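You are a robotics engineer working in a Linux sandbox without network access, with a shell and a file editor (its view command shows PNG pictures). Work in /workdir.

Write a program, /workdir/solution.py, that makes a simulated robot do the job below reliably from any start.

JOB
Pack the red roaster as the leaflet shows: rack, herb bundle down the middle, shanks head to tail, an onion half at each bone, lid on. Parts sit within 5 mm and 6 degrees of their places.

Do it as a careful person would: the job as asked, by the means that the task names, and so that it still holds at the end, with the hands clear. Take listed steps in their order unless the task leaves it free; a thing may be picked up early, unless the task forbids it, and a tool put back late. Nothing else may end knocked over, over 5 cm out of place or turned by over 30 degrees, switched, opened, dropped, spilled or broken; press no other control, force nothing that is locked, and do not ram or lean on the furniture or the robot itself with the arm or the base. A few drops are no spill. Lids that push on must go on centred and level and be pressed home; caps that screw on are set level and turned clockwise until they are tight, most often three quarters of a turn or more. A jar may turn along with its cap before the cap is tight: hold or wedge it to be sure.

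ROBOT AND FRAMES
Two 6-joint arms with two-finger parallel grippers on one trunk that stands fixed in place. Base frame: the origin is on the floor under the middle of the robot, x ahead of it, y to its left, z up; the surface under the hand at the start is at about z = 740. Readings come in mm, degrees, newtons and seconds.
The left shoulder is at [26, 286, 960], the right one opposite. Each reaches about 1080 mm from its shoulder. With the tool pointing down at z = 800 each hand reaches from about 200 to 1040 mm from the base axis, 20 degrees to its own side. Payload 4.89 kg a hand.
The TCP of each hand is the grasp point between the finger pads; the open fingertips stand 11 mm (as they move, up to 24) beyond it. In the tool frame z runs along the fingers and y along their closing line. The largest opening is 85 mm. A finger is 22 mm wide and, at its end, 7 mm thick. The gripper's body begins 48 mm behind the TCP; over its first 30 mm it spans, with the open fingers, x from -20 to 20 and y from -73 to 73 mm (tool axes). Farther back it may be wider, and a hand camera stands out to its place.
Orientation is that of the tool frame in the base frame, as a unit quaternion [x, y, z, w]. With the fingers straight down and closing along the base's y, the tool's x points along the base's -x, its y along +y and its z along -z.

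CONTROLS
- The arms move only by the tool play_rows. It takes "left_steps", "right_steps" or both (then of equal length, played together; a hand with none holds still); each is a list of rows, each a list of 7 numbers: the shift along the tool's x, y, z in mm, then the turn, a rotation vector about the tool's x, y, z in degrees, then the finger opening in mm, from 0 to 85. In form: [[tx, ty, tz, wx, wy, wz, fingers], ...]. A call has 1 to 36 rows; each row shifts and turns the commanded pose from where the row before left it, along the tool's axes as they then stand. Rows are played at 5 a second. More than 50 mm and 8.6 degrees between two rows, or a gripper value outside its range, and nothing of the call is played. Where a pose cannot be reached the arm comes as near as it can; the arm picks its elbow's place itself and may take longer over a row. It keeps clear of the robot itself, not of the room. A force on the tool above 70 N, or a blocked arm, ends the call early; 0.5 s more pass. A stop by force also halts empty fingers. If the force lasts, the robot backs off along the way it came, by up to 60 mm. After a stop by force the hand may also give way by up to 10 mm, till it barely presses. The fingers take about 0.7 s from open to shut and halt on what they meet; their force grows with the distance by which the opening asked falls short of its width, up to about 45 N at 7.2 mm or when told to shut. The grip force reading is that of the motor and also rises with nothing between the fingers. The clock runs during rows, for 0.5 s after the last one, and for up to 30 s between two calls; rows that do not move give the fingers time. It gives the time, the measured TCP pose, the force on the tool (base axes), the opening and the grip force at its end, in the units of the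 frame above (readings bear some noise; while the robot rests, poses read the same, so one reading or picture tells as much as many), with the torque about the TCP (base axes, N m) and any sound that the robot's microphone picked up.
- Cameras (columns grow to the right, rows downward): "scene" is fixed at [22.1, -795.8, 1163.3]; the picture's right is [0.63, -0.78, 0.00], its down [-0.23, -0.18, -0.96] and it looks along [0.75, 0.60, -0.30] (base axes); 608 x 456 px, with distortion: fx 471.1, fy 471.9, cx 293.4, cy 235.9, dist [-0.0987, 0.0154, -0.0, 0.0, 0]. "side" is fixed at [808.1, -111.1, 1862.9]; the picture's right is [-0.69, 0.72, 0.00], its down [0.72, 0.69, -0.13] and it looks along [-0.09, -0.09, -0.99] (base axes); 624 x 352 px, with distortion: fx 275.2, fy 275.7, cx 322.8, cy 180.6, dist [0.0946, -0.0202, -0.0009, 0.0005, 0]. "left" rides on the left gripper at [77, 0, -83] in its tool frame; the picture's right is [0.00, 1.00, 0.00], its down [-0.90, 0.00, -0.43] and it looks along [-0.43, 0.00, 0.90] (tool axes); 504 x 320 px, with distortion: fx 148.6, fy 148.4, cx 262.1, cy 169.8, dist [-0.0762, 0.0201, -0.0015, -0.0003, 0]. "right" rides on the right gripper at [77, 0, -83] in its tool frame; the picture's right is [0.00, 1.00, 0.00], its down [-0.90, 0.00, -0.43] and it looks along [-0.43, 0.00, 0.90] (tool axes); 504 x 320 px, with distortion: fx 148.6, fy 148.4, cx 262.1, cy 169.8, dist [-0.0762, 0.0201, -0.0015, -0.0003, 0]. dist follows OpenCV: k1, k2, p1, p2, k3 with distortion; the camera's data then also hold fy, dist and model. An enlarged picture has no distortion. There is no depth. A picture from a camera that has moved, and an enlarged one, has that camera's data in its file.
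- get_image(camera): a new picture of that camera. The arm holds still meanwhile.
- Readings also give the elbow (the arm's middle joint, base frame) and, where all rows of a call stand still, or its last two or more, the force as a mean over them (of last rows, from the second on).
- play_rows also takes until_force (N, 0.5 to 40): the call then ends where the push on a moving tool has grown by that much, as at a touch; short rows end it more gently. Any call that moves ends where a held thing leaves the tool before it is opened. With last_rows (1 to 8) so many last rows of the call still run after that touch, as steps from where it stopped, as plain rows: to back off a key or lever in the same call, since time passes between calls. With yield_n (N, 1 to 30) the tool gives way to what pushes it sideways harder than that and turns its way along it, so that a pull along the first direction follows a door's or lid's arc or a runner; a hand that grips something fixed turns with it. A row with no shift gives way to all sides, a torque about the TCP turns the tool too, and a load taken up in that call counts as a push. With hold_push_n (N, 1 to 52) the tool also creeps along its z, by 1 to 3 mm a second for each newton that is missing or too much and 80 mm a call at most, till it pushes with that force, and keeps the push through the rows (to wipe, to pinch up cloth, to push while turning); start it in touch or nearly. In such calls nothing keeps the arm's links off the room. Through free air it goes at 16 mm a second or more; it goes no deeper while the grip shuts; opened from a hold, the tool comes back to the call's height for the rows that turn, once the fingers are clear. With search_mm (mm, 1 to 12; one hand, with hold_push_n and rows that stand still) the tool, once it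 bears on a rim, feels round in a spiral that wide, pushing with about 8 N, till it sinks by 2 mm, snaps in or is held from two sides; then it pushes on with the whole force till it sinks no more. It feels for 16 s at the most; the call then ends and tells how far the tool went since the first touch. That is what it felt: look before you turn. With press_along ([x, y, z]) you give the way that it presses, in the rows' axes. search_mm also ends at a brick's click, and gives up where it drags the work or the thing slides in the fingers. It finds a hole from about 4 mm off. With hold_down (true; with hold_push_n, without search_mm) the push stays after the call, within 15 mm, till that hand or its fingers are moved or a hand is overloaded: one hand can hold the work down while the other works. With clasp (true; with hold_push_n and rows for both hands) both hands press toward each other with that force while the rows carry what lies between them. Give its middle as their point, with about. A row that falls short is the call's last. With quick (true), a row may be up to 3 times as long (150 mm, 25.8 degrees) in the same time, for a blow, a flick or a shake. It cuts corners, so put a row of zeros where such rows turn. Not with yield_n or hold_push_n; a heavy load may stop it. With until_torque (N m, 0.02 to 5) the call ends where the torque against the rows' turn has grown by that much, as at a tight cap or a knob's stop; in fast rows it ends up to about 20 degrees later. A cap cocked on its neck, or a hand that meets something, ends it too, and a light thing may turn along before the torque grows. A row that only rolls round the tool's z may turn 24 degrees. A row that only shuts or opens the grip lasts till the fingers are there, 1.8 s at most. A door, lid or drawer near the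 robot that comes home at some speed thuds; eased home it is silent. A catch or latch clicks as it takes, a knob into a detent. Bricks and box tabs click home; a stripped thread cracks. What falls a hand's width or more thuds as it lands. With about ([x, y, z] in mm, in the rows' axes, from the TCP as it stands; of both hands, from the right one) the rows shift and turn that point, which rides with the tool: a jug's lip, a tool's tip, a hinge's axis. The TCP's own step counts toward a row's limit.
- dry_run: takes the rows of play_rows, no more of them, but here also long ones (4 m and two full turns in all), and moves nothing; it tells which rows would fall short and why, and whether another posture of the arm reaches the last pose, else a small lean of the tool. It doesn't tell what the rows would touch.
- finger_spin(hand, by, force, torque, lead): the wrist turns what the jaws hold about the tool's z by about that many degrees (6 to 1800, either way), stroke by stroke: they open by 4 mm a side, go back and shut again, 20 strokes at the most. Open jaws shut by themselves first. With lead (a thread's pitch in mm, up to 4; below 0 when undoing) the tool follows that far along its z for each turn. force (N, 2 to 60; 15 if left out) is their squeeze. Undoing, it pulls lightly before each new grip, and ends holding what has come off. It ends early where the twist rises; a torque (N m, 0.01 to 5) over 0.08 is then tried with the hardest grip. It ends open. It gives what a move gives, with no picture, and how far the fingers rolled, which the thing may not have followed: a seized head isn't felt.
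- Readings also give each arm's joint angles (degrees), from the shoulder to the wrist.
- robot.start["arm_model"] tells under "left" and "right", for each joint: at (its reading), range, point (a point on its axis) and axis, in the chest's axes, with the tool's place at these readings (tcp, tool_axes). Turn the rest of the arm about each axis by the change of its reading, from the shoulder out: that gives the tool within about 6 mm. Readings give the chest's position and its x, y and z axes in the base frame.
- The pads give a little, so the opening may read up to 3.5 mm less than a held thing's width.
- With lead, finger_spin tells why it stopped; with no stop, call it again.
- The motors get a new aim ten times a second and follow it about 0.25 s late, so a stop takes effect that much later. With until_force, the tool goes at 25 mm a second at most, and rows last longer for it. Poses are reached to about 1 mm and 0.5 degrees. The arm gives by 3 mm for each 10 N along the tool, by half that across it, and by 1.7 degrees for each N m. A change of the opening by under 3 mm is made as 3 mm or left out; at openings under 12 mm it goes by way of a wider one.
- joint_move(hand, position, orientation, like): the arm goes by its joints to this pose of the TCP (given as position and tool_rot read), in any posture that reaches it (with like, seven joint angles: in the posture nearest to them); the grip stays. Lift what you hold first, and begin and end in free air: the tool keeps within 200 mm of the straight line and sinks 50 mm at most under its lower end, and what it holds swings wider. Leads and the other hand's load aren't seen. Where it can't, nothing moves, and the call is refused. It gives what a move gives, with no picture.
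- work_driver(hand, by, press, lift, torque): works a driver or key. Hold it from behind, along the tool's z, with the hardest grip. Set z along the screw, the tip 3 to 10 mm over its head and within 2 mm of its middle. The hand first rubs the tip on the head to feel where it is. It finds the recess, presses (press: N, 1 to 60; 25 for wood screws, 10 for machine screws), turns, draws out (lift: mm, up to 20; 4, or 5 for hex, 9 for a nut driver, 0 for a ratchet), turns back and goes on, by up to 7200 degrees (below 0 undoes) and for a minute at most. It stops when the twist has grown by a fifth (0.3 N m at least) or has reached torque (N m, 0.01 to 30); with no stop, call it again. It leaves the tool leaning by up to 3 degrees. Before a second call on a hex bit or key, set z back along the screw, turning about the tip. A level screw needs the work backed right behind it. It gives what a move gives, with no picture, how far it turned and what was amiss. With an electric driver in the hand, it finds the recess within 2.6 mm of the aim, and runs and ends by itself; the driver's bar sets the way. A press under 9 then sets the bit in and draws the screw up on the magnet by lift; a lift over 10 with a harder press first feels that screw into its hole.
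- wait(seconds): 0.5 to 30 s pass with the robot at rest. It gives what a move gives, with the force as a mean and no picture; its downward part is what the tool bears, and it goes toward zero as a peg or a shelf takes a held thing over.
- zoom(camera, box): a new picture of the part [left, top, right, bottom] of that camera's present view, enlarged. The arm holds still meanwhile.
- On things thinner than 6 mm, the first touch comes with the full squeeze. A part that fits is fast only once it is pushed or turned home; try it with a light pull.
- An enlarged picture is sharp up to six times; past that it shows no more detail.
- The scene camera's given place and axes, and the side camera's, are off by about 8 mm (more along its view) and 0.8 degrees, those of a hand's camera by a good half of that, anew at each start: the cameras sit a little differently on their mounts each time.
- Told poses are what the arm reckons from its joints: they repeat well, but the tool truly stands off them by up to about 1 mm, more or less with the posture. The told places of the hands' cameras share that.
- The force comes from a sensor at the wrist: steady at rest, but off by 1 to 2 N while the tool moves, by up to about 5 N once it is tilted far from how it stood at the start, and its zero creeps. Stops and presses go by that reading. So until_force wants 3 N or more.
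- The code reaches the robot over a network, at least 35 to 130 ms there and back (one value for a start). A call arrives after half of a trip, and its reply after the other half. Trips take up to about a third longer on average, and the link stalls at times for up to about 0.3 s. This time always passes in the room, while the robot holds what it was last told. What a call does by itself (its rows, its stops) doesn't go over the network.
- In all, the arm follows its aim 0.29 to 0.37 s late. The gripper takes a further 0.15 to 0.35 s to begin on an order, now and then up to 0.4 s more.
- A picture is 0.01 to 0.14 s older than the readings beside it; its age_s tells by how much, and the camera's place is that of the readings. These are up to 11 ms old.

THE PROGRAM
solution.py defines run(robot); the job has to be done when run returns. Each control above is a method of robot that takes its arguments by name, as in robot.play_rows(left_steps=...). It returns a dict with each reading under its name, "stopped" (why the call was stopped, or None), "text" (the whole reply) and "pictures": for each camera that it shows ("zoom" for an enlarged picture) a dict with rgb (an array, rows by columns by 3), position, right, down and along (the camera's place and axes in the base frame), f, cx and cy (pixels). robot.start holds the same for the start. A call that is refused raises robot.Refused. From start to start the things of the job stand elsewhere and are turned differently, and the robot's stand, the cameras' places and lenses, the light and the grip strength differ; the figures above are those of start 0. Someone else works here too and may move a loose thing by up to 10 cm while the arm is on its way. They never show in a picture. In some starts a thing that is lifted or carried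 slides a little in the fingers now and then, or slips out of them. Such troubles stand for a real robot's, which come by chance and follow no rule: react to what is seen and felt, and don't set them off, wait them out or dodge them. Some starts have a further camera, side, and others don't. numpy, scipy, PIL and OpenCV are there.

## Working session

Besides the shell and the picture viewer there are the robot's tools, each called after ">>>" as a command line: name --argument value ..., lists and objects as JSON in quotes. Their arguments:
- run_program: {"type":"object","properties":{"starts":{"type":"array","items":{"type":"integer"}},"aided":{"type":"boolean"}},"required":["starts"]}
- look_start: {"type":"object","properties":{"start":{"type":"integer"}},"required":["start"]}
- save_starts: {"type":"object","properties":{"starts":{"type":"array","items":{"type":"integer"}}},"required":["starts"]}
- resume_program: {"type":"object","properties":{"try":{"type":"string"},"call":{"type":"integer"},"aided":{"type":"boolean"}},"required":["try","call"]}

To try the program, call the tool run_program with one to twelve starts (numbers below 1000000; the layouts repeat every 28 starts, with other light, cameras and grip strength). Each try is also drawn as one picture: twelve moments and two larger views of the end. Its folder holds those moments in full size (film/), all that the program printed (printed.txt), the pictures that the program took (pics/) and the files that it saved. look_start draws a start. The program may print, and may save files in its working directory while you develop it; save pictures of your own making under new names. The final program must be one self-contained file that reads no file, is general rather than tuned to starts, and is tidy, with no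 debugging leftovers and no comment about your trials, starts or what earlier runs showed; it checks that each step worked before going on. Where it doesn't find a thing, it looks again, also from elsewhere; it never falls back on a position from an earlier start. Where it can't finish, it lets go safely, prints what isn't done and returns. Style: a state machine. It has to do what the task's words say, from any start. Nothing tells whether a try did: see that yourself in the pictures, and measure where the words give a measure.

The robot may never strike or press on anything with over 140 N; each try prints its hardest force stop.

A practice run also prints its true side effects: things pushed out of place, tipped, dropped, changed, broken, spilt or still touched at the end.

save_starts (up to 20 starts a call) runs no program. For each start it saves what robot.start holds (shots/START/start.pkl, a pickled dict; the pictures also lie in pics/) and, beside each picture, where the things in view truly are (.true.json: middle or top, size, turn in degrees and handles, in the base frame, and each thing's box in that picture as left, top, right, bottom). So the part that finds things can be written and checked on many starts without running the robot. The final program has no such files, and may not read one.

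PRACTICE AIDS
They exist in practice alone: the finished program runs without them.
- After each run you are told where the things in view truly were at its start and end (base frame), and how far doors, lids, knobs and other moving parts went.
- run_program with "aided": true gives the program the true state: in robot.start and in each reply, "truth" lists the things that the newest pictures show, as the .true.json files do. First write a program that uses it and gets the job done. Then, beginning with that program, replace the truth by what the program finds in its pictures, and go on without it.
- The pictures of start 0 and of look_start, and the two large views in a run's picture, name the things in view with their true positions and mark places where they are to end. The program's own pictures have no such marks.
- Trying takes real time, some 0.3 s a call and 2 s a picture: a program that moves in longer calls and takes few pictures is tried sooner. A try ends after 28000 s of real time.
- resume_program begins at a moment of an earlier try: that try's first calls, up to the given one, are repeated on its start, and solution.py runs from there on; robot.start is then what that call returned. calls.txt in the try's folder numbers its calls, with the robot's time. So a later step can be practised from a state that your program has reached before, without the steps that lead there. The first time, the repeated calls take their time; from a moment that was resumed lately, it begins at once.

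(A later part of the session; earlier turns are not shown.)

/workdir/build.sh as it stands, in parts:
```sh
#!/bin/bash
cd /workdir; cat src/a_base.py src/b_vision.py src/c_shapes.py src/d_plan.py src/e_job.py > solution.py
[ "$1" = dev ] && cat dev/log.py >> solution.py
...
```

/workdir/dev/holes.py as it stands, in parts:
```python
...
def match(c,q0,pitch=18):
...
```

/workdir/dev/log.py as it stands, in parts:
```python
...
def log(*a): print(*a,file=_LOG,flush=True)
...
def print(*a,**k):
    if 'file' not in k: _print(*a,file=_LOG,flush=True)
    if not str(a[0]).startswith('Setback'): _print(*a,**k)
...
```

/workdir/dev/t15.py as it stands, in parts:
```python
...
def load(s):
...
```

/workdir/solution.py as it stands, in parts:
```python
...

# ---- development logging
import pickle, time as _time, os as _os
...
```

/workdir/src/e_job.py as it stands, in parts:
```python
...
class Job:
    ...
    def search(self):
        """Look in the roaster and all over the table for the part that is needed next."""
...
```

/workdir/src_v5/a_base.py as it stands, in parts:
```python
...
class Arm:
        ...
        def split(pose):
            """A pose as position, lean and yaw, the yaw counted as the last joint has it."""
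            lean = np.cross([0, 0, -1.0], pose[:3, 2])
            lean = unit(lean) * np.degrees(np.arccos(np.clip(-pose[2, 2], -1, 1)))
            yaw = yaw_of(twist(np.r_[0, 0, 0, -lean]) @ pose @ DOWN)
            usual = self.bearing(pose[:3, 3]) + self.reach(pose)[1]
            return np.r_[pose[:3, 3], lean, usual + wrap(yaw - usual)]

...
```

View /workdir/pics/m.png

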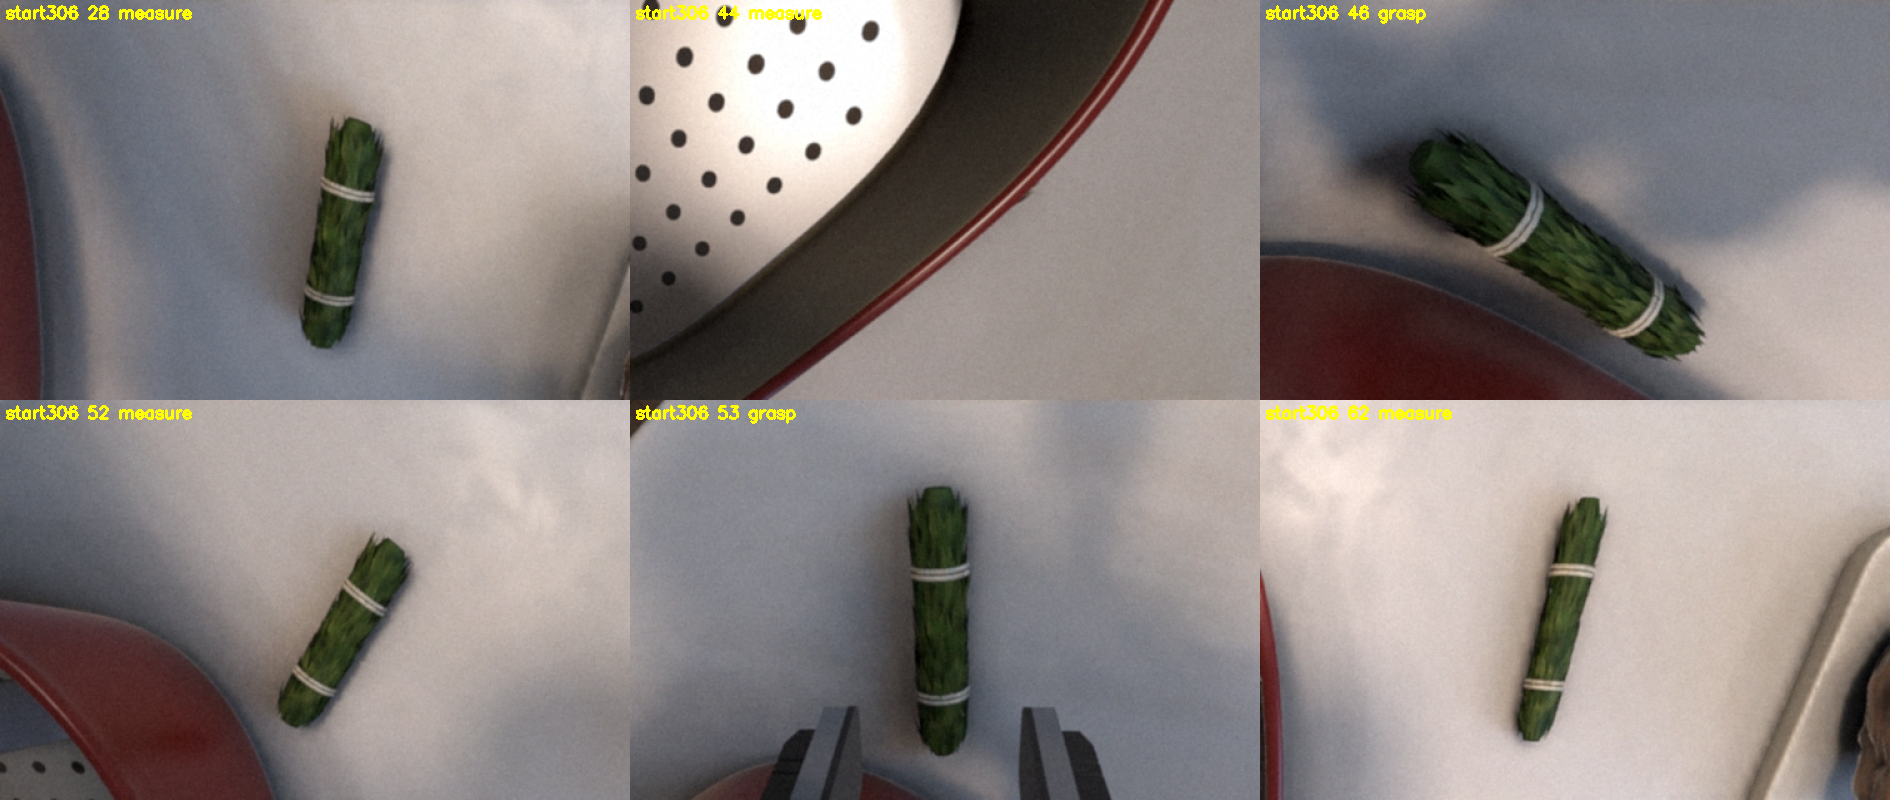

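```bash
cd /workdir && cat runs/039_start308/log.txt | cut -c1-180 | sed -n 36,140p | grep -vE "stock|fit1 roaster|roaster \(|CHOOSE|scan" | head -70; python3 - <<'E'
import pickle
D=pickle.load(open('runs/039_start308/data.pkl','rb'))
last=None;n=0
for i,d in enumerate(D):
    for t in d['truth']:
        if 'herb' in t['name']:
            k={a:b for a,b in t.items() if a not in('box','name')}
            if k!=last and n<10: print(i,d['label'],t['name'],k);n+=1
            last=k
E
```

```text
    #53 r 3 rows ask 43.0 -> [833.0, -321.2, 809.9] F [0.0, 0.4, 1.6] w 43.2 f 0.1 
   let go at (753.6,-324.2,753.0 y-177.7 p0.0 r-0.2)  ERR(-0.4,-0.2,-0.2 y0.3 t0)
INSPECT t=104 call 55 pic 21 rack right
   refit rack True level (754.6,-324.0,753.2 y-177.6 p0.0 r-0.0)  ERR(0.6,-0.0,0.0 y0.4 t0) share 1.00 free (754.5,-324.1,753.6 y-177.6 p-0.1 r-0.4) flat 1.00
   in: rack (1.4,0.0,13.2 y-179.6 p-0.0 r0.0) TRUE (1.0,-0.0,13.2 y180.0 p-0.0 r0.0) t0
MEASURE t=109 call 59 pic 23 herb bundle right
   refit herb bundle True level (967.7,119.7,761.0 y89.8 p0.0 r0.0)  ERR(-2.3,-3.3,-0.0 y-0.2 t0) share 0.96 free (969.0,119.4,758.4 y90.0 p-0.4 r-0.0) flat 0.90
MAKE_PLAN t=118 call 64 pic 25 herb bundle left
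   plan hold (-15.8,-2.6,21.4 y-1.2 p-9.9 r7.1) w19.5 goal (684.0,-127.1,748.8 y0.0 p-0.0 r0.0) margins 8 8 room 12.0/12.0
GRASP t=118 call 64 pic 25 herb bundle left
    #66 l 17 rows ask 35.5 -> [957.2, 135.2, 842.6] F [-0.2, 0.8, 1.0] w 35.5 f 0.1 
   fit1 herb bundle pic 25 share 0.95 delta [-0.5  0.1 -0.4 -0.   0.1  0.2]  ERR(-2.2,-2.9,-0.4 y-0.0 t0) guess  ERR(-2.3,-3.3,-0.0 y-0.2 t0)
    #68 l 25 rows ask 35.5 -> [965.2, 134.6, 782.7] F [-0.5, 1.0, 0.8] w 35.5 f 0.0 
    #69 l 3 rows ask 14.5 -> [965.4, 134.9, 782.5] F [-1.5, 1.7, 1.0] w 17.5 f 16.0 
CARRY t=134 call 69 pic 26 herb bundle left
    #71 l 16 rows ask 14.5 -> [667.5, -128.3, 909.7] F [0.2, 1.2, -0.5] w 6.5 f 0.0 stopped in row 16 (left hand): the held thing left the tool; the commanded pose is now the
    SLIP after 6.6s moved [-297.9 -263.2  127.2] carry
    SOUND ['heard: thud']
Setback: stopped in row 16 (left hand): the held thing left the tool; the commanded pose is now the measured one
RECOVER t=140 call 71 pic 26 herb bundle left
TAKE_STOCK t=140 call 71 pic 26 herb bundle left
INSPECT t=152 call 76 pic 28 herb bundle right
   refit rack True level (755.0,-324.5,753.2 y-177.6 p-0.0 r-0.0)  ERR(1.0,-0.5,-0.0 y0.4 t0) share 1.00 free (755.1,-324.4,752.4 y-177.6 p-0.2 r-0.5) flat 1.00
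   in: rack (1.4,-0.0,13.2 y-179.4 p0.0 r0.0) TRUE (1.0,-0.0,13.2 y180.0 p-0.0 r0.0) t0
MEASURE t=156 call 80 pic 30 herb bundle right
   refit herb bundle True level (683.1,-127.4,749.0 y-0.0 p0.0 r0.0)  ERR(1.1,-0.4,1.0 y-0.0 t65) share 0.91 free (683.3,-127.0,747.6 y0.5 p2.0 r0.0) flat 0.80
MAKE_PLAN t=160 call 84 pic 32 herb bundle right
   plan hold (-0.0,0.0,19.3 y0.0 p-0.0 r0.0) w19.5 goal (753.6,-324.5,762.2 y1.7 p0.0 r0.0) margins 8 8 room 12.0/12.0
GRASP t=160 call 84 pic 32 herb bundle right
    #86 r 21 rows ask 35.5 -> [683.2, -126.2, 829.2] F [-0.3, 1.0, 1.1] w 35.2 f 0.0 
   fit1 herb bundle pic 32 share 0.93 delta [-0.1  0.3 -0.7 -0.   0.1  0.2]  ERR(1.0,-0.2,0.3 y0.2 t65) guess  ERR(1.1,-0.4,1.0 y-0.0 t65)
    #88 r 25 rows ask 35.5 -> [683.4, -128.5, 769.2] F [-0.5, 0.5, 1.2] w 35.2 f 0.0 
    #89 r 3 rows ask 14.5 -> [683.4, -128.5, 769.2] F [-0.6, 0.5, 1.3] w 17.2 f 15.4 
CARRY t=176 call 89 pic 33 herb bundle right
   fit1 herb bundle pic 33 share 0.85 delta [ 2.2 -1.  -5.7  0.  -8.6 -1.2]  ERR(2.9,-0.5,-5.3 y-1.2 t65) guess  ERR(0.7,0.5,0.4 y-0.1 t65)
SET_DOWN t=180 call 93 pic 35 herb bundle right
    #95 r 22 rows ask 14.5 -> [754.8, -322.6, 794.5] F [0.4, -0.1, 0.9] w 17.2 f 15.2 
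    #96 r 24 rows ask 14.5 -> [755.5, -323.4, 786.9] F [0.2, -0.2, 1.4] w 17.2 f 14.9 stopped in row 13 (right hand): the force on the tool changed by as much as was asked; the
   rests -1.2 over; off [-0.1 -0.   1.2  0.1 -0.1  0. ]  ERR(2.6,-1.5,-5.0 y-19.3 t65)
    #97 r 3 rows ask 34.2 -> [755.5, -323.4, 786.9] F [0.2, -0.1, 0.9] w 34.0 f 0.1 
   let go at (753.6,-324.5,761.0 y1.7 p-0.1 r-0.1)  ERR(3.6,-0.5,-0.0 y-2.3 t65)
INSPECT t=196 call 99 pic 35 herb bundle right
   refit herb bundle True NOTLEVEL (751.1,-323.1,756.4 y3.7 p1.5 r-0.1)  ERR(1.1,0.9,-4.6 y-0.3 t65) share 0.99 free (751.1,-323.1,756.4 y3.7 p1.5 r-0.1)
   in: rack (1.4,-0.0,13.2 y-179.4 p0.0 r0.0) TRUE (1.0,-0.0,13.2 y180.0 p-0.0 r0.0) t0
   in: herb bundle (-2.4,0.6,16.5 y1.8 p1.5 r-0.1) TRUE (-3.0,0.1,21.0 y2.0 p-0.0 r0.0) t65
MEASURE t=200 call 103 pic 37 herb bundle right
MAKE_PLAN t=200 call 103 pic 37 herb bundle right
   plan hold (-0.0,0.0,19.3 y0.0 p-0.0 r0.0) w19.5 goal (684.0,-127.1,748.8 y0.0 p-0.0 r0.0) margins 8 8 room 12.0/12.0
GRASP t=200 call 103 pic 37 herb bundle right
    #105 r 19 rows ask 35.5 -> [751.4, -322.6, 835.4] F [-0.2, 0.1, 0.8] w 34.0 f 0.0 
   fit1 herb bundle pic 37 share 0.88 delta [ 0.7 -0.8 -0.  -0.  -0.1 -0.3]  ERR(1.8,0.1,-4.6 y-0.6 t65) guess  ERR(1.1,0.9,-4.6 y-0.3 t65)
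    #107 r 24 rows ask 35.5 -> [752.0, -322.9, 776.0] F [-0.4, -0.3, 2.8] w 34.0 f 0.1 
    #108 r 3 rows ask 14.5 -> [752.4, -322.7, 777.2] F [-1.2, 0.6, 5.5] w 17.2 f 11.5 
CARRY t=214 call 108 pic 38 herb bundle right
   fit1 herb bundle pic 38 share 0.95 delta [  2.3  -0.4  -2.2   0.  -12.6  -1.1]  ERR(3.5,-0.5,-7.7 y1.9 t66) guess  ERR(1.2,-0.1,-5.5 y2.9 t66)
SET_DOWN t=218 call 111 pic 39 herb bundle right
    #113 r 22 rows ask 14.5 -> [686.3, -126.0, 776.6] F [-0.2, 0.1, 0.7] w 17.2 f 11.7 
    #114 r 23 rows ask 14.5 -> [688.3, -126.8, 770.1] F [-0.1, -0.3, 1.8] w 17.2 f 11.7 stopped in row 13 (right hand): the force on the tool changed by as much as was asked; the
   rests -1.4 over; off [-1.1 -0.1  1.2 -0.3  0.1 -0.1]  ERR(2.7,-0.1,-7.6 y-25.0 t66)
    #115 r 3 rows ask 34.2 -> [688.3, -126.8, 770.1] F [0.2, 0.0, 1.7] w 34.0 f 0.1 
   let go at (684.7,-127.1,747.4 y0.0 p0.1 r0.4)  ERR(4.7,-0.1,-0.6 y-1.0 t65)
INSPECT t=234 call 117 pic 39 herb bundle right
   refit rack True level (755.0,-325.2,753.2 y-177.7 p-0.0 r-0.0)  ERR(1.0,-1.2,-0.0 y0.3 t0) share 1.00 free (755.0,-325.2,752.5 y-177.6 p-0.1 r-0.2) flat 1.00
   in: rack (1.4,-0.2,13.2 y-179.4 p0.0 r0.0) TRUE (1.0,-0.0,13.2 y180.0 p-0.0 r0.0) t0
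MEASURE t=238 call 121 pic 41 herb bundle right
   refit herb bundle True level (681.4,-127.3,749.0 y1.2 p0.0 r-0.0)  ERR(1.4,-0.3,1.0 y0.2 t65) share 0.92 free (681.6,-126.8,747.5 y1.7 p1.7 r0.4) flat 0.82
MAKE_PLAN t=243 call 125 pic 43 herb bundle right
   plan hold (-0.0,0.0,19.3 y0.0 p-0.0 r0.0) w19.5 goal (753.5,-325.0,762.2 y1.7 p0.0 r0.0) margins 8 8 room 12.0/12.0
GRASP t=243 call 125 pic 43 herb bundle right
    #127 r 21 rows ask 35.5 -> [681.3, -128.3, 827.6] F [0.2, 0.4, 0.4] w 34.0 f 0.0 
0 find_rack herb bundle {'centre': [970.0, 123.0, 761.0], 'size': [21.0, 90.0, 18.0], 'yaw': 180.0, 'tilt': 0, 'foot_top_z': [752.0, 770.0]}
26 take_stock herb bundle {'centre': [682.0, -127.0, 748.0], 'size': [21.0, 90.0, 18.0], 'yaw': -90.0, 'tilt': 65, 'foot_top_z': [735.0, 762.0]}
33 carry herb bundle {'centre': [753.0, -325.0, 889.0], 'size': [21.0, 90.0, 18.0], 'yaw': -88.0, 'tilt': 65, 'foot_top_z': [875.0, 902.0]}
34 carry herb bundle {'centre': [753.0, -325.0, 888.0], 'size': [21.0, 90.0, 18.0], 'yaw': -88.0, 'tilt': 65, 'foot_top_z': [875.0, 902.0]}
35 inspect herb bundle {'centre': [750.0, -324.0, 761.0], 'size': [21.0, 90.0, 18.0], 'yaw': -86.0, 'tilt': 65, 'foot_top_z': [748.0, 775.0]}
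38 carry herb bundle {'centre': [684.0, -127.0, 894.0], 'size': [21.0, 90.0, 18.0], 'yaw': -93.0, 'tilt': 66, 'foot_top_z': [880.0, 908.0]}
39 inspect herb bundle {'centre': [680.0, -127.0, 748.0], 'size': [21.0, 90.0, 18.0], 'yaw': -89.0, 'tilt': 65, 'foot_top_z': [735.0, 762.0]}
44 carry herb bundle {'centre': [752.0, -326.0, 890.0], 'size': [21.0, 90.0, 18.0], 'yaw': -88.0, 'tilt': 64, 'foot_top_z': [877.0, 903.0]}
46 inspect herb bundle {'centre': [750.0, -325.0, 761.0], 'size': [21.0, 90.0, 18.0], 'yaw': -86.0, 'tilt': 65, 'foot_top_z': [748.0, 775.0]}
107 carry herb bundle {'centre': [838.0, 13.0, 895.0], 'size': [21.0, 90.0, 18.0], 'yaw': -93.0, 'tilt': 65, 'foot_top_z': [880.0, 909.0]}
```

```bash
cd /workdir && cat > dev/t50.py <<'E'
import re,glob,pickle,sys,numpy as np
rows=[]
for f in sorted(glob.glob('/workdir/runs/*/log.txt')):
    run=f.split('/')[-2];L=open(f).read().split('\n');cur='';ev=[]
    for l in L:
        m=re.match(r'([A-Z_]+) t=\d+ call \d+ pic (\d+) (.*) (left|right)',l)
        if m: st,pic,cur=m[1],int(m[2]),m[3]
        if cur=='herb bundle':
            m=re.search(r'rows ask ([\d.]+) .* w ([\d.]+) f ([\d.]+)(.*)',l)
            if m and float(m[1])<20 and st in('GRASP','CARRY','SET_DOWN','PUT_BACK','RECOVER'):
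                if 'left the' in m[4]: ev.append('SLIP(w%s)'%m[2])
                elif st=='GRASP': ev.append('g%s/%s'%(m[2],m[3]))
                elif float(m[3])>19: ev.append('!%s'%m[3])
            if 'thud' in l: ev.append('thud')
            m=re.search(r'refit herb bundle True level .*ERR\(([-\d.]+),([-\d.]+),([-\d.]+) y[-\d.]+ t(\d+)',l)
            if m and abs(float(m[3]))>0.7: ev.append('[dz%s]'%m[3])
    s=' '.join(ev)
    fs=[float(e.split('/')[1]) for e in ev if e[0]=='g']
    rows.append((run,s,max(fs+[0])))
for run,s,m in rows:
    if 'SLIP' in s or m>18.5 or '!' in s or 'dz' in s: print(run,s[:170])
print(len(rows),np.percentile([m for _,_,m in rows if m],[5,25,50,75,95,100]))
E
python3 dev/t50.py
```

```text
016_start64 g19.6/10.7 SLIP(w17.6) SLIP(w18.0) SLIP(w17.6) g17.6/0.0 SLIP(w14.8) g13.7/9.4 g15.6/0.2 g13.7/9.2 g13.7/8.7 g13.2/13.9 g18.0/0.1 g14.8/0.0 SLIP(w11.2) g17.6/0.0 g14.8/0.
021_start76 g20.8/11.9 SLIP(w14.0) thud g19.2/9.0
021_start81 g18.0/16.2 SLIP(w14.8) thud g18.0/12.9 g18.0/13.6 SLIP(w14.8) thud g17.3/14.4 g18.0/11.2 g18.0/13.9
029_start129 g19.2/14.1 SLIP(w14.0) g19.2/13.7
035_start218 g18.2/14.9 g18.2/16.3 thud g16.5/8.0 SLIP(w13.5) [dz1.2] [dz1.2] [dz1.2] [dz1.2] [dz1.2] [dz1.2] [dz1.2] [dz1.2] [dz1.2] [dz1.2] [dz1.2]
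037_start201 g17.6/12.8 g17.6/12.9 !29.4 g17.6/12.5 g17.6/12.9
037_start205 g18.1/14.6 g18.1/14.0 !26.0 g17.6/14.0 g18.1/14.4
037_start208 g14.5/0.0 g18.5/13.9 g18.5/14.1 !28.8 g18.1/15.3 g18.1/13.7 g18.1/14.1 g18.1/14.1 g18.1/13.8
037_start213 g18.7/16.8 g18.7/16.3 !26.0 g18.5/12.7
037_start218 g14.9/0.1 g17.2/10.7 g17.2/11.4 !33.7 g17.2/12.1 g17.2/10.1
037_start222 g18.4/9.7 g19.3/13.5 !19.8 g19.3/13.1 g19.3/12.8 g19.3/13.8 g19.3/13.3
038_start193 g18.8/13.4 g19.2/12.4 !26.8 g18.8/13.4 g18.8/13.8 g18.8/13.1 g19.2/11.6 g19.2/12.5
038_start197 g18.4/14.4 !22.3 g18.4/12.4 g18.4/12.3
038_start199 g18.9/15.2 g19.2/12.0 !22.1 g18.9/11.5 g19.2/11.8 g18.9/12.1
038_start201 g18.1/17.4 g18.1/12.3 !29.3 g17.6/11.6 g17.6/12.6 g17.6/14.5
038_start205 g18.1/13.4 g18.1/14.9 !25.6 g18.1/14.0 g18.1/14.4 g18.1/14.5 g18.1/14.3 g18.1/14.6 g18.1/15.3 g18.1/13.6
038_start208 g18.5/13.4 g18.5/14.2 !28.8 g18.1/15.2 g18.1/13.5 g18.1/12.2 g18.1/10.6 g18.1/11.0
039_start302 g18.6/12.5 SLIP(w14.8) thud g19.4/13.6 g19.4/12.4
039_start306 g17.5/16.2 g17.9/17.8 SLIP(w14.8) thud g18.6/19.8 SLIP(w14.8) [dz3.0] g17.1/15.4 g17.9/12.3 [dz3.0] g17.5/15.9 g17.5/12.6 [dz3.0] g17.5/13.7 SLIP(w14.8) [dz3.0] g17.5/14.
039_start307 g18.0/15.5 SLIP(w14.8) thud g18.0/15.4
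039_start308 g17.5/16.0 SLIP(w6.5) thud [dz1.0] g17.2/15.4 g17.2/11.5 [dz1.0] g17.2/12.3 [dz1.2] g17.2/13.8 [dz1.2] g17.2/13.1 [dz1.2] g18.0/16.9 g17.5/13.9 [dz1.0] g17.5/16.5 [dz1.2]
039_start311 g18.3/16.3 g18.3/14.2 SLIP(w14.0) g18.3/14.0 g18.3/14.6
98 [11.145 12.6   13.8   15.45  17.265 19.8  ]
```

```bash
cd /workdir && cat > dev/t51.py <<'E'
import re,glob,collections
C=collections.Counter();N=collections.Counter()
for f in sorted(glob.glob('/workdir/runs/*/log.txt')):
    run=f.split('/')[-2]
    src=open(f.replace('log.txt','solution.py')).read()
    if 'abot' in src or 'wall' in src.split('development logging')[-1]: continue
    L=open(f).read().split('\n');cur='';ev=[]
    for i,l in enumerate(L):
        m=re.match(r'([A-Z_]+) t=\d+ call \d+ pic (\d+) (.*) (left|right)',l)
        if m:
            st,pic,cur=m[1],int(m[2]),m[3]
            if st=='CARRY': N[cur]+=1
        if l.startswith('Setback') and ('left the' in l):
            C[cur]+=1
            prev=[x for x in L[max(0,i-4):i] if 'rows ask' in x or 'SLIP' in x or 'SOUND' in x]
            s=' '.join(re.sub(r'.*rows ask ([\d.]+).* w ([\d.]+) f ([\d.]+).*',r'ask\1 w\2 f\3',x).strip() for x in prev)
            if cur in('rack','lid'): print(run,cur,st,s[:150], 'HAND' if 'hand' in l[-6:] else '')
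print(C,N)
E
python3 dev/t51.py; ls runs | head -40; ls dev
```

```text
016_start61 rack CARRY ask20.0 w19.6 f0.0 ask0.0 w4.0 f35.0 ask0.0 w0.0 f30.3 
021_start76 rack SET_DOWN ask0.0 w0.0 f11.1 HAND
029_start129 lid CARRY ask0.0 w26.7 f0.0 SLIP after 2.1s moved [ -0.5   0.7 112.6] carry SOUND ['heard: thud'] 
029_start138 rack CARRY ask0.0 w25.9 f38.5 ask0.0 w0.0 f28.9 SLIP after 4.1s moved [ -33.7 -201.6  104.9] carry 
029_start138 lid CARRY ask0.0 w37.4 f38.3 ask0.0 w0.0 f29.9 SLIP after 1.5s moved [-0.1 -0.1 77.9] carry 
039_start300 rack CARRY ask42.0 w42.4 f0.0 ask0.0 w26.0 f34.4 HAND
039_start300 rack INSPECT ask0.0 w0.0 f27.4 SLIP after 104.1s moved [-201.1 -414.8  226.7] inspect SOUND ['heard: thud'] 
Counter({'shank': 49, 'onion half': 19, 'herb bundle': 18, 'rack': 5, 'lid': 2}) Counter({'shank': 241, 'onion half': 167, 'herb bundle': 136, 'rack': 52, 'lid': 44})
002_start1
004_start0
005_start0
006_start0
007_start0
008_start0
009_start0
010_start0
011_start0
012_start0
013_start30
014_start56
014_start61
014_start62
014_start63
014_start64
014_start71
014_start72
014_start75
014_start77
014_start81
015_start0
016_start30
016_start61
016_start64
016_start76
016_start77
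016_start81
017_start1
017_start10
017_start11
017_start3
017_start7
017_start9
018_start64
019_start1
019_start10
019_start11
019_start3
019_start30
cal.py
cam.py
carve.py
clear.py
clear2.py
clear3.py
drop.py
ed.py
exp.py
fing.py
fitrim.py
fitshank.py
g.py
g2.py
g3.py
g4.py
g5.py
g6.py
g7.py
grips.py
holes.py
ik.py
judge.py
leaf.py
leafcam.npy
lib0.py
log.py
mont.py
off.py
orbit0.pkl
rect.py
shankC.npy
shankR.npy
show.py
solution_016.py
solution_021.py
solution_025.py
solution_029dev.py
state.py
sum.py
t1.py
t10.py
t11.py
t12.py
t13.py
t14.py
t15.py
t16.py
t17.py
t18.out
t18.py
t19.py
t2.py
t20.py
t21.py
t22.py
t3.py
t30.py
t31.py
t32.py
t33.py
t34.py
t35.py
t36.py
t37.py
t38.py
t39.py
t4.py
t40.py
t41.py
t42.py
t43.py
t44.py
t45.py
t46.py
t47.py
t48.pkl
t48.py
t49.py
t5.py
t50.py
t51.py
t6.py
t7.py
t8.py
t9.py
tab2.py
tex.npy
wall.py
x1.py
x10.py
x11.py
x12.py
x2.py
x3.py
x4.py
x5.py
x6.py
x7.py
x8.py
x9.py
```

```bash
cd /workdir && for i in 1 2 3 4 5 6 7 8 9 10 11 12; do echo "--- x$i $(wc -l < dev/x$i.py)"; grep -n -i -c herb dev/x$i.py; done; cat dev/exp.py | head -30; grep -l -i "herb" runs/*/printed.txt | head -20
```

```text
--- x1 17
0
--- x2 27
0
--- x3 61
0
--- x4 29
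0
--- x5 33
0
--- x6 59
2
--- x7 21
0
--- x8 33
0
--- x9 40
1
--- x10 56
1
--- x11 6
0
--- x12 24
3

# ---- experiment: let an onion half go at a tilt
_E=dict(todo=[52,58,64,70,78,86,94],n=0)
_choose=Job.choose
def _gen(s,pose): return [pinch((0,0,al),45.5,dp,0,pt,0,0.2*(8-dp)) for al,dp,pt in itertools.product((-5,),(8,4),range(-180,180,6))]
def _exp(s):
    if 'rack' not in s.filled: return _choose(s)
    if not _E['todo'] or not s.known(ONION): return s.finish
    Onion.grips=_gen
    t=s.thing=min(s.known(ONION),key=lambda t:t.pose[1,3]);arm=s.right
    v=s.look_twice(arm,t.pose[:3,3],50,230,25);s.refit(t,v)
    r=_E['todo'].pop(0);spot=s.spots[2*_E['n']][0];st=[]
    for yaw in range(0,360,30):
        for sg in(1,-1):
            l=turn_y(sg*r);st.append(Stance(0,raised(level(*spot,yaw),-apply(l,ONION.points)[:,2].min())@l,TABLE))
    s.plan=plan_transfer(arm,t,st,s.others(t),0);log('EXP',r,s.plan and (_d(s.plan.start@s.plan.grip.hold.tool@DOWN),_d(s.plan.goal@s.plan.grip.hold.tool@DOWN)))
    if not s.plan: return s.choose
    s.grasp();s.carry();s.set_down()
    _S['state']='exp';p=np.add(spot,[0,0,14]);s.look_twice(arm,p,70,230,25)
    u=min((u for u in _S['truth'] if 'onion' in u['name']),key=lambda u:np.hypot(*(np.array(u['centre'])-p)[:2]))
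    _print('EXP',r,u['centre'],u['tilt']);log('EXP result',r,u)
    t.pose=shift(*u['centre'])
    if u['tilt']>10:
        p=np.array(u['centre'],float)
        for sl,sw in((8,0),(35,-70),(35,0),(35,70)): s.look(arm,p,45,200,sl,swing=sw)
        s.things.remove(t);_E['n']+=1
        if _E['n']==1: _E['todo']=[100]
    return s.choose
Job.choose=_exp
runs/004_start0/printed.txt
runs/006_start0/printed.txt
runs/010_start0/printed.txt
runs/013_start30/printed.txt
runs/016_start30/printed.txt
runs/016_start61/printed.txt
runs/016_start64/printed.txt
runs/016_start76/printed.txt
runs/016_start77/printed.txt
runs/021_start61/printed.txt
runs/021_start76/printed.txt
runs/021_start77/printed.txt
runs/022_start10/printed.txt
runs/022_start30/printed.txt
runs/022_start64/printed.txt
runs/022_start76/printed.txt
runs/023_start10/printed.txt
runs/023_start30/printed.txt
runs/024_start10/printed.txt
runs/024_start76/printed.txt
```

```bash
cd /workdir && cat dev/x9.py dev/x12.py; grep -i -B1 -A12 "herb" runs/010_start0/printed.txt | cut -c1-170 | head -60; grep -E "herb|ask" runs/016_start64/log.txt | cut -c1-170 | head -50
```

```text
import pickle
def run(robot):
    L,R=Arm(robot,'left'),Arm(robot,'right')
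    data=[];last={}
    zoom=robot.zoom
    class Wrap:
        start=robot.start
        def zoom(s,**k):
            r=zoom(**k);last['r']=r;return r
        def play_rows(s,**k): return robot.play_rows(**k)
    L.robot=R.robot=Wrap()
    known={}
    def shot(a,label,pts,pose):
        stop=a.move(pose);e=untwist(inverse(pose)@a.pose)

        v=a.picture(pts);tr=last['r']['truth']
        data.append(dict(label=label,arm=a.name,camera=a.camera,opening=a.opening,picture=last['r']['pictures']['zoom'],truth=tr))
        return tr
    area=lambda y0,y1:np.array([(x,y,TABLE) for x in(590,1110) for y in(y0,y1)])
    t1=shot(R,'survey',area(-650,150),R.viewpoint([850,-250,TABLE],500,18))
    t2=shot(L,'survey',area(-250,550),L.viewpoint([850,150,TABLE],500,18))
    get=lambda t,n:[np.array(x['centre']) for x in t if x['name']==n]
    park=lambda a:a.move(level(520,a.side*400,1060)@DOWN)
    park(L)
    rack=get(t1,'roasting rack')[0];rack[2]=749
    for sl,asd,sw in((8,0,0),(30,0,-70),(42,0,0),(30,0,70)):
        shot(R,'rack',ball(rack,118,20),R.viewpoint(rack,270,sl,asd,sw))
    ro=get(t1,'red roaster')[0];ro[2]=827
    shot(R,'roaster',ball(ro,140,0),R.viewpoint(ro,270))
    lid=get(t1,'red roaster lid')[0]
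    for asd in(20,-20): shot(R,'lid',ball(lid,145,30),R.viewpoint(lid,320,8,asd))
    park(R)
    for sl,asd,sw in((8,0,0),(30,0,-70),(42,0,0),(30,0,70)):
        t=shot(L,'rack',ball(rack,118,20),L.viewpoint(rack,270,sl,asd,sw))
    t2=shot(L,'food',ball([ro[0]+20,ro[1]+390,TABLE],250,0),L.viewpoint([ro[0]+20,ro[1]+390,TABLE],450,12))
    for n,r in(('seared lamb shank',80),('red onion half',50),('herb bundle',65)):
        for c in get(t2,n):
            for asd in(25,-25): shot(L,n,ball(c,r,30),L.viewpoint(c,230,8,asd))
    pickle.dump(data,open('data.pkl','wb'))

import json
def run(robot):
    out=open('grip.txt','w')
    T=robot.start['truth']
    L,R=Arm(robot,'left'),Arm(robot,'right')
    t=[t for t in T if t['name']=='herb bundle'][0]
    rng=np.random.default_rng(int(abs(T[0]['centre'][0])*10))
    def cmd(ask,tag,n=0):
        L.asked=float(ask);t0=L.reading['clock'];w0=L.opening
        L.fingers(ask)
        print(json.dumps([tag,n,round(ask,2),w0,L.opening,L.squeeze,round(L.reading['clock']-t0,2),(L.reading['stopped'] or '')[:60]]),file=out,flush=True)
    for a in(L,R):
        a.fingers(0);f=a.squeeze;a.fingers(0);print(a.name,'shut',a.opening,f,a.squeeze,end=' ');a.fingers(40)
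    p=level(*t['centre'],t['yaw']+90)
    th=Thing(HERB,p)
    plan=plan_transfer(L,th,[stance(HERB,p)],[],0)
    tool=plan.start@plan.grip.entry.tool
    L.asked=34
    L.go(L.within_reach(raised(tool,120)),backed(tool))
    if L.move(tool,step=4,until_force=6): return print('met')
    while L.reading['clock']<520:
        cmd(rng.choice([25,28,35.5]),'o');cmd(rng.choice([14.5,15,15.5]),'S4')
    cmd(34,'o');L.go(backed(tool))
[-0.51, 0.08, -0.19]
   TRUE herb bundle [951.0, 120.0, 837.0] -179.0 0 [828.0, 847.0]
move left [827.1 536.2 867.2] err [ 0.5 -0.4 -0.2] [ 0.04 -0.05  0.04] F [-0.5, 0.0, -0.6] T [-0.02, -0.07, 0.05] w 18.5 16.0 t 171.2
move left [827.1 536.2 767.2] err [0.1 0.1 2.9] [-0.02 -0.13 -0.03] F [-1.9, -1.4, 5.0] T [0.07, 0.01, 0.05] w 18.5 16.4 t 173.7
fingers left 36 F [-0.5, -0.4, -0.1] T [0.06, -0.06, 0.08] w 36.1 0.1 t 176.6
move left [827.1 536.2 867.2] err [-0.3  0.2 -2.6] [-0.04 -0.13  0.05] F [-1.0, -0.6, 0.2] T [0.09, -0.12, 0.08] w 36.1 0.1 t 177.9
fingers left 85 F [-1.1, -0.4, 0.1] T [0.07, -0.14, 0.08] w 85.1 0.2 t 179.4
   TRUE herb bundle [831.0, 529.0, 750.0] -179.0 0 [741.0, 759.0]
move left [830.  571.6 831.6] err [ 0.2 -0.5 -0.1] [-0.2   0.3  -0.28] F [-0.3, -0.5, -0.5] T [0.07, -0.06, 0.02] w 85.1 0.1 t 180.6
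move left [830.  517.2 840.7] err [0.2 0.5 0.4] [0.24 0.02 0.33] F [2.2, -1.5, 0.5] T [0.15, 0.3, 0.1] w 85.1 0.1 t 182.4
move left [830.  480.1 826.8] err [ 0.3 -0.1 -0. ] [ 0.2  -0.12 -0.14] F [4.4, -3.8, 2.1] T [0.09, 0.41, 0.43] w 85.1 0.0 t 183.8
move left [810.  510.  837.1] err [ 0.2  0.3 -0.1] [-0.3  -0.03  0.11] F [1.1, -2.5, 2.2] T [0.16, 0.24, 0.2] w 85.1 0.1 t 185.8
move left [871.6 530.  831.6] err [-0.9 -0.8  0.3] [ 0.   -0.19  0.  ] F [0.7, 0.0, -0.6] T [-0.02, 0.12, 0.0] w 85.1 0.1 t 188.3
move left [817.2 530.  840.7] err [ 0.2  0.5 -0.7] [ 0.18  0.04 -0.31] F [0.0, -1.0, 1.4] T [0.14, 0.09, 0.07] w 85.1 0.0 t 190.1
move left [780.1 530.  826.8] err [0.3 0.5 1.2] [0.01 0.24 0.26] F [-0.2, -2.5, 3.1] T [0.25, 0.32, 0.31] w 85.1 0.1 t 191.5
move left [804.7 555.3 834.3] err [-0.1 -0.6 -1. ] [-0.23 -0.27  0.01] F [-1.1, -1.3, 1.4] T [0.23, -0.03, 0.2] w 85.1 0.1 t 193.5
move left [830.  579.9 826.8] err [0.1 0.6 0.4] [ 0.24 -0.11 -0.04] F [-0.3, -0.7, -0.6] T [0.0, 0.0, 0.07] w 85.1 0.0 t 195.5
move left [830.  534.8 841.5] err [ 0.2 -0.2  0.4] [-0.29  0.23 -0.12] F [-0.3, 0.4, -1.5] T [-0.13, -0.02, 0.02] w 85.1 0.0 t 197.1
move left [650. 400. 950.] err [ 0.7 -0.7 -0.5] [ 0.23 -0.11  0.11] F [0.7, 0.2, -0.1] T [-0.04, 0.11, -0.01] w 70.3 0.0 t 200.3
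move left [703.  23. 886.] err [-0.5  1.4 -0.3] [ 0.11 -0.12  0.08] F [-0.1, 0.3, -0.8] T [-0.05, -0.02, 0.0] w 70.3 0.0 t 204.0
   scan [823. 124.] 240 right 15s ['shank ERR(-0.6,-0.4,0.3 y0.1 t0)', 'shank ERR(3.1,-14.3,20.5 y-10.6 t110)', 'onion half ERR(-0.4,0.4,-0.6 y0.0 t0)', 'onion half ERR(-
   stock herb bundle (942.2,149.4,757.9 y137.9 p-3.3 r0.1)
    #43 r 15 rows ask 20.0 -> [884.0, -68.3, 849.7] F [-0.4, 0.3, 0.8] w 19.9 f 0.0 
    #45 r 25 rows ask 20.0 -> [884.0, -68.7, 789.8] F [0.0, 0.4, 0.8] w 19.9 f 0.0 
    #46 r 3 rows ask 0.0 -> [884.0, -68.7, 790.0] F [-0.2, -0.2, 1.7] w 4.0 f 42.1 
    #51 r 36 rows ask 0.0 -> [832.8, -276.7, 806.9] F [-0.1, 0.3, -1.2] w 4.0 f 41.2 
    #52 r 2 rows ask 0.0 -> [833.2, -276.5, 802.0] F [-0.5, 0.4, -1.4] w 4.0 f 41.8 
    #53 r 25 rows ask 0.0 -> [831.4, -276.9, 794.1] F [-0.4, 0.8, -2.0] w 4.0 f 41.4 stopped in row 17 (right hand): the force on the tool changed by as much as was asked
    #54 r 3 rows ask 21.0 -> [831.6, -276.9, 794.3] F [-0.4, 0.5, 0.9] w 20.8 f 0.0 
MEASURE t=114 call 60 pic 23 herb bundle right
   refit herb bundle True level (939.9,149.2,761.0 y135.1 p0.0 r0.0)  ERR(-1.1,-0.8,0.0 y0.1 t0) share 0.93 free (939.8,149.3,761.2 y135.1 p0.0 r0.1) flat 0.92
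MAKE_PLAN t=123 call 65 pic 25 herb bundle left
GRASP t=123 call 65 pic 25 herb bundle left
    #67 l 18 rows ask 35.5 -> [930.1, 159.0, 839.9] F [0.1, 0.2, 0.4] w 35.2 f 0.0 
   fit1 herb bundle pic 25 share 0.92 delta [-0.  -0.1  0.1 -0.  -0.  -0. ]  ERR(-1.2,-0.9,0.1 y0.1 t0) guess  ERR(-1.1,-0.8,0.0 y0.1 t0)
    #69 l 25 rows ask 35.5 -> [936.4, 152.2, 780.9] F [0.4, 0.1, 0.7] w 35.2 f 0.1 
    #70 l 3 rows ask 20.5 -> [936.4, 152.3, 780.9] F [0.3, -0.1, 0.5] w 20.4 f 0.9 
    #71 l 3 rows ask 17.5 -> [936.3, 152.2, 781.3] F [0.1, -0.2, 1.7] w 19.6 f 10.7 
CARRY t=140 call 71 pic 26 herb bundle left
    #72 l 7 rows ask 17.5 -> [936.6, 151.8, 880.8] F [0.3, 0.1, 0.0] w 17.6 f 3.1 stopped in row 6 (left hand): the held thing left the tool; the commanded pose is now th
RECOVER t=142 call 72 pic 26 herb bundle left
    #73 l 3 rows ask 14.5 -> [936.5, 151.8, 881.1] F [0.2, -0.2, -0.1] w 16.8 f 11.8 
PUT_BACK t=144 call 73 pic 26 herb bundle left
    #76 l 36 rows ask 14.5 -> [936.9, 152.7, 804.0] F [0.0, 0.2, 0.3] w 16.8 f 11.5 
    #77 l 6 rows ask 14.5 -> [936.9, 152.5, 789.7] F [0.1, -0.2, 0.8] w 16.8 f 12.2 stopped in row 6 (left hand): the force on the tool changed by as much as was asked; t
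    #79 l 33 rows ask 14.5 -> [936.3, 152.2, 789.3] F [0.6, 0.3, 1.0] w 16.8 f 11.9 stopped in row 11 (left hand): the force on the tool changed by as much as was asked; 
    #80 l 3 rows ask 33.8 -> [936.3, 152.2, 789.4] F [0.5, 0.2, 0.7] w 34.0 f 0.0 
TAKE_STOCK t=166 call 82 pic 26 herb bundle left
   stock herb bundle (939.7,148.9,769.0 y-44.7 p-0.1 r0.1)
INSPECT t=166 call 82 pic 26 herb bundle left
CHOOSE t=174 call 87 pic 28 herb bundle right
MEASURE t=174 call 87 pic 28 herb bundle right
   refit herb bundle True level (936.3,145.8,761.0 y-45.1 p0.0 r-0.0)  ERR(-1.7,-1.2,0.0 y-0.1 t60) share 0.91 free (936.2,145.9,761.4 y-45.2 p0.3 r0.1) flat 0.91
MAKE_PLAN t=184 call 92 pic 30 herb bundle left
GRASP t=184 call 92 pic 30 herb bundle left
    #94 l 18 rows ask 35.5 -> [928.1, 154.3, 841.8] F [0.1, 0.3, 0.9] w 34.0 f 0.0 
   fit1 herb bundle pic 30 share 0.93 delta [ 0.3 -0.  -0.   0.   0.   0.2]  ERR(-1.5,-1.4,-0.0 y0.1 t60) guess  ERR(-1.7,-1.2,0.0 y-0.1 t60)
    #96 l 25 rows ask 35.5 -> [928.1, 154.4, 779.2] F [0.2, 0.8, 0.6] w 34.0 f 0.1 
    #97 l 3 rows ask 20.5 -> [927.9, 154.5, 778.6] F [0.1, 0.4, 0.5] w 20.8 f 0.0 
    #98 l 3 rows ask 17.5 -> [927.9, 154.5, 778.7] F [0.1, 0.4, 0.8] w 18.0 f 27.7 stopped in row 3 (left hand): the held thing left the tool; the commanded pose is now t
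CARRY t=201 call 98 pic 31 herb bundle left
    #99 l 8 rows ask 17.5 -> [928.0, 154.2, 819.4] F [0.1, 0.2, 0.2] w 17.6 f 0.0 stopped in row 3 (left hand): the held thing left the tool; the commanded pose is now th
RECOVER t=202 call 99 pic 31 herb bundle left
    #100 l 3 rows ask 14.5 -> [927.9, 154.3, 819.3] F [0.5, 0.6, -0.1] w 14.8 f 0.0 
    #101 l 3 rows ask 20.8 -> [927.9, 154.3, 819.3] F [0.5, 0.5, -0.3] w 20.8 f 0.0 
TAKE_STOCK t=208 call 103 pic 31 herb bundle left
   scan [893. 104.] 160 left 8s ['herb bundle ERR(1.5,-1.8,-5.9 y-0.4 t60)']
   stock herb bundle (938.5,144.2,755.1 y134.6 p-1.3 r-0.1)
INSPECT t=224 call 115 pic 37 herb bundle left
CHOOSE t=232 call 120 pic 39 herb bundle right
```

```bash
cd /workdir && ls runs/*/grip.txt | tr '\n' ' '; echo; for f in $(ls runs/*/grip.txt | awk 'NR%5==1'); do echo $f; head -c 1500 $f | head -14; done | cut -c1-120 | head -120
```

```text
runs/017_start1/grip.txt runs/017_start10/grip.txt runs/017_start11/grip.txt runs/017_start3/grip.txt runs/017_start7/grip.txt runs/017_start9/grip.txt runs/019_start1/grip.txt runs/019_start10/grip.txt runs/019_start11/grip.txt runs/019_start3/grip.txt runs/019_start30/grip.txt runs/019_start64/grip.txt runs/019_start7/grip.txt runs/019_start9/grip.txt runs/020_start1/grip.txt runs/020_start10/grip.txt runs/020_start3/grip.txt runs/020_start30/grip.txt runs/020_start64/grip.txt runs/020_start9/grip.txt 
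runs/017_start1/grip.txt
["seared lamb shank", 54, [5.4, 62.5, 0.0], [[7.1, 54.3, 0.1]], ""]
["seared lamb shank", 51.0, [7.1, 54.3, 0.1], [[8.4, 52.8, 4.8]], ""]
["seared lamb shank step", 50.7, [8.4, 52.8, 4.8], [[9.7, 52.8, 4.8]], ""]
["seared lamb shank step", 50.4, [9.7, 52.8, 4.8], [[11.4, 51.9, 9.2]], ""]
["seared lamb shank step", 49.9, [11.4, 51.9, 9.2], [[12.7, 51.9, 10.0]], ""]
["seared lamb shank step", 49.4, [12.7, 51.9, 10.0], [[14.0, 51.7, 11.5]], ""]
["seared lamb shank step", 48.9, [14.0, 51.7, 11.5], [[15.3, 51.7, 11.3]], ""]
["seared lamb shank step", 48.4, [15.3, 51.7, 11.3], [[16.6, 51.3, 15.4]], ""]
["seared lamb shank step", 47.9, [16.6, 51.3, 15.4], [[17.9, 51.3, 15.6]], ""]
["seared lamb shank step", 47.4, [17.9, 51.3, 15.6], [[19.2, 50.8, 19.4]], ""]
["seared lamb shank step", 46.9, [19.2, 50.8, 19.4], [[20.6, 50.8, 19.9]], ""]
["seared lamb shank step", 46.4, [20.6, 50.8, 19.9], [[21.9, 50.8, 24.2]], ""]
["seared lamb shank step", 45.9, [21.9, 50.8, 24.2], [[23.2, 50.8, 24.6]], ""]
["seared lamb shank step", 45.4, [23.2, 50.8, 24.6], [[24.5, 50.8, 24.5]], ""]
runs/017_start9/grip.txt
["seared lamb shank", 54, [5.5, 62.4, 0.0], [[7.0, 54.3, 0.1]], ""]
["seared lamb shank", 51.0, [7.0, 54.3, 0.1], [[8.3, 52.5, 6.3]], ""]
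["seared lamb shank step", 50.7, [8.3, 52.5, 6.3], [[9.6, 52.5, 6.1]], ""]
["seared lamb shank step", 50.4, [9.6, 52.5, 6.1], [[10.9, 52.5, 6.2]], ""]
["seared lamb shank step", 49.9, [10.9, 52.5, 6.2], [[12.2, 52.0, 9.8]], ""]
["seared lamb shank step", 49.4, [12.2, 52.0, 9.8], [[13.5, 52.0, 9.7]], ""]
["seared lamb shank step", 48.9, [13.5, 52.0, 9.7], [[14.7, 51.5, 10.2]], ""]
["seared lamb shank step", 48.4, [14.7, 51.5, 10.2], [[16.0, 51.5, 14.1]], ""]
["seared lamb shank step", 47.9, [16.0, 51.5, 14.1], [[17.3, 51.2, 13.9]], ""]
["seared lamb shank step", 47.4, [17.3, 51.2, 13.9], [[18.6, 51.2, 15.4]], ""]
["seared lamb shank step", 46.9, [18.6, 51.2, 15.4], [[19.9, 51.2, 18.6]], ""]
["seared lamb shank step", 46.4, [19.9, 51.2, 18.6], [[21.2, 51.2, 18.0]], ""]
["seared lamb shank step", 45.9, [21.2, 51.2, 18.0], [[22.5, 50.7, 22.3]], ""]
["seared lamb shank step", 45.4, [22.5, 50.7, 22.3], [[23.8, 50.7, 22.3]], ""]
runs/019_start30/grip.txt
["o", 0, 26.0, 34.0, 26.0, 0.0, 1.8, ""]
["f", 0, 21.5, 26.0, 21.2, 0.1, 1.7, ""]
["o", 0, 25.0, 21.2, 25.2, 0.0, 1.3, ""]
["f", 0, 20.5, 25.2, 20.4, 0.5, 1.6, ""]
["o", 0, 24.0, 20.4, 24.4, 0.1, 1.4, ""]
["f", 0, 19.5, 24.4, 20.4, 1.4, 1.8, ""]
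["o", 0, 23.0, 20.4, 22.8, 0.1, 1.4, ""]
["f", 0, 18.5, 22.8, 19.6, 5.7, 1.9, ""]
["o", 0, 22.7, 19.6, 22.8, 0.1, 1.4, ""]
["S2", 5, 19.0, 22.8, 20.0, 2.7, 1.8, ""]
["again", 1, 19.0, 20.0, 20.0, 1.9, 1.0, ""]
["o", 0, 24.2, 20.0, 24.8, 0.0, 1.5, ""]
["o", 0, 20.9, 24.8, 20.8, 0.1, 1.4, ""]
["S1", 5, 17.9, 20.8, 19.6, 5.9, 1.8, ""]
runs/020_start10/grip.txt
["o", 0, 28.0, 33.9, 27.9, 0.1, 1.8, ""]
["S4", 0, 14.5, 27.9, 18.0, 11.4, 2.6, ""]
["o", 0, 25.0, 18.0, 25.2, 0.0, 1.8, ""]
["S4", 0, 15.5, 25.2, 18.3, 8.8, 1.7, ""]
["o", 0, 28.0, 18.3, 28.5, 0.0, 1.8, ""]
["S4", 0, 15.5, 28.5, 18.3, 9.3, 1.8, ""]
["o", 0, 28.0, 18.3, 28.5, 0.0, 1.5, ""]
["S4", 0, 15.5, 28.5, 18.3, 9.8, 1.8, ""]
["o", 0, 25.0, 18.3, 25.2, 0.0, 1.8, ""]
["S4", 0, 15.5, 25.2, 18.3, 9.8, 1.7, ""]
["o", 0, 35.5, 18.3, 35.1, 0.0, 1.8, ""]
["S4", 0, 15.0, 35.1, 18.0, 9.1, 2.4, ""]
["o", 0, 28.0, 18.0, 28.5, 0.0, 1.8, ""]
["S4", 0, 15.5, 28.5, 18.3, 8.4, 1.7, ""]
```

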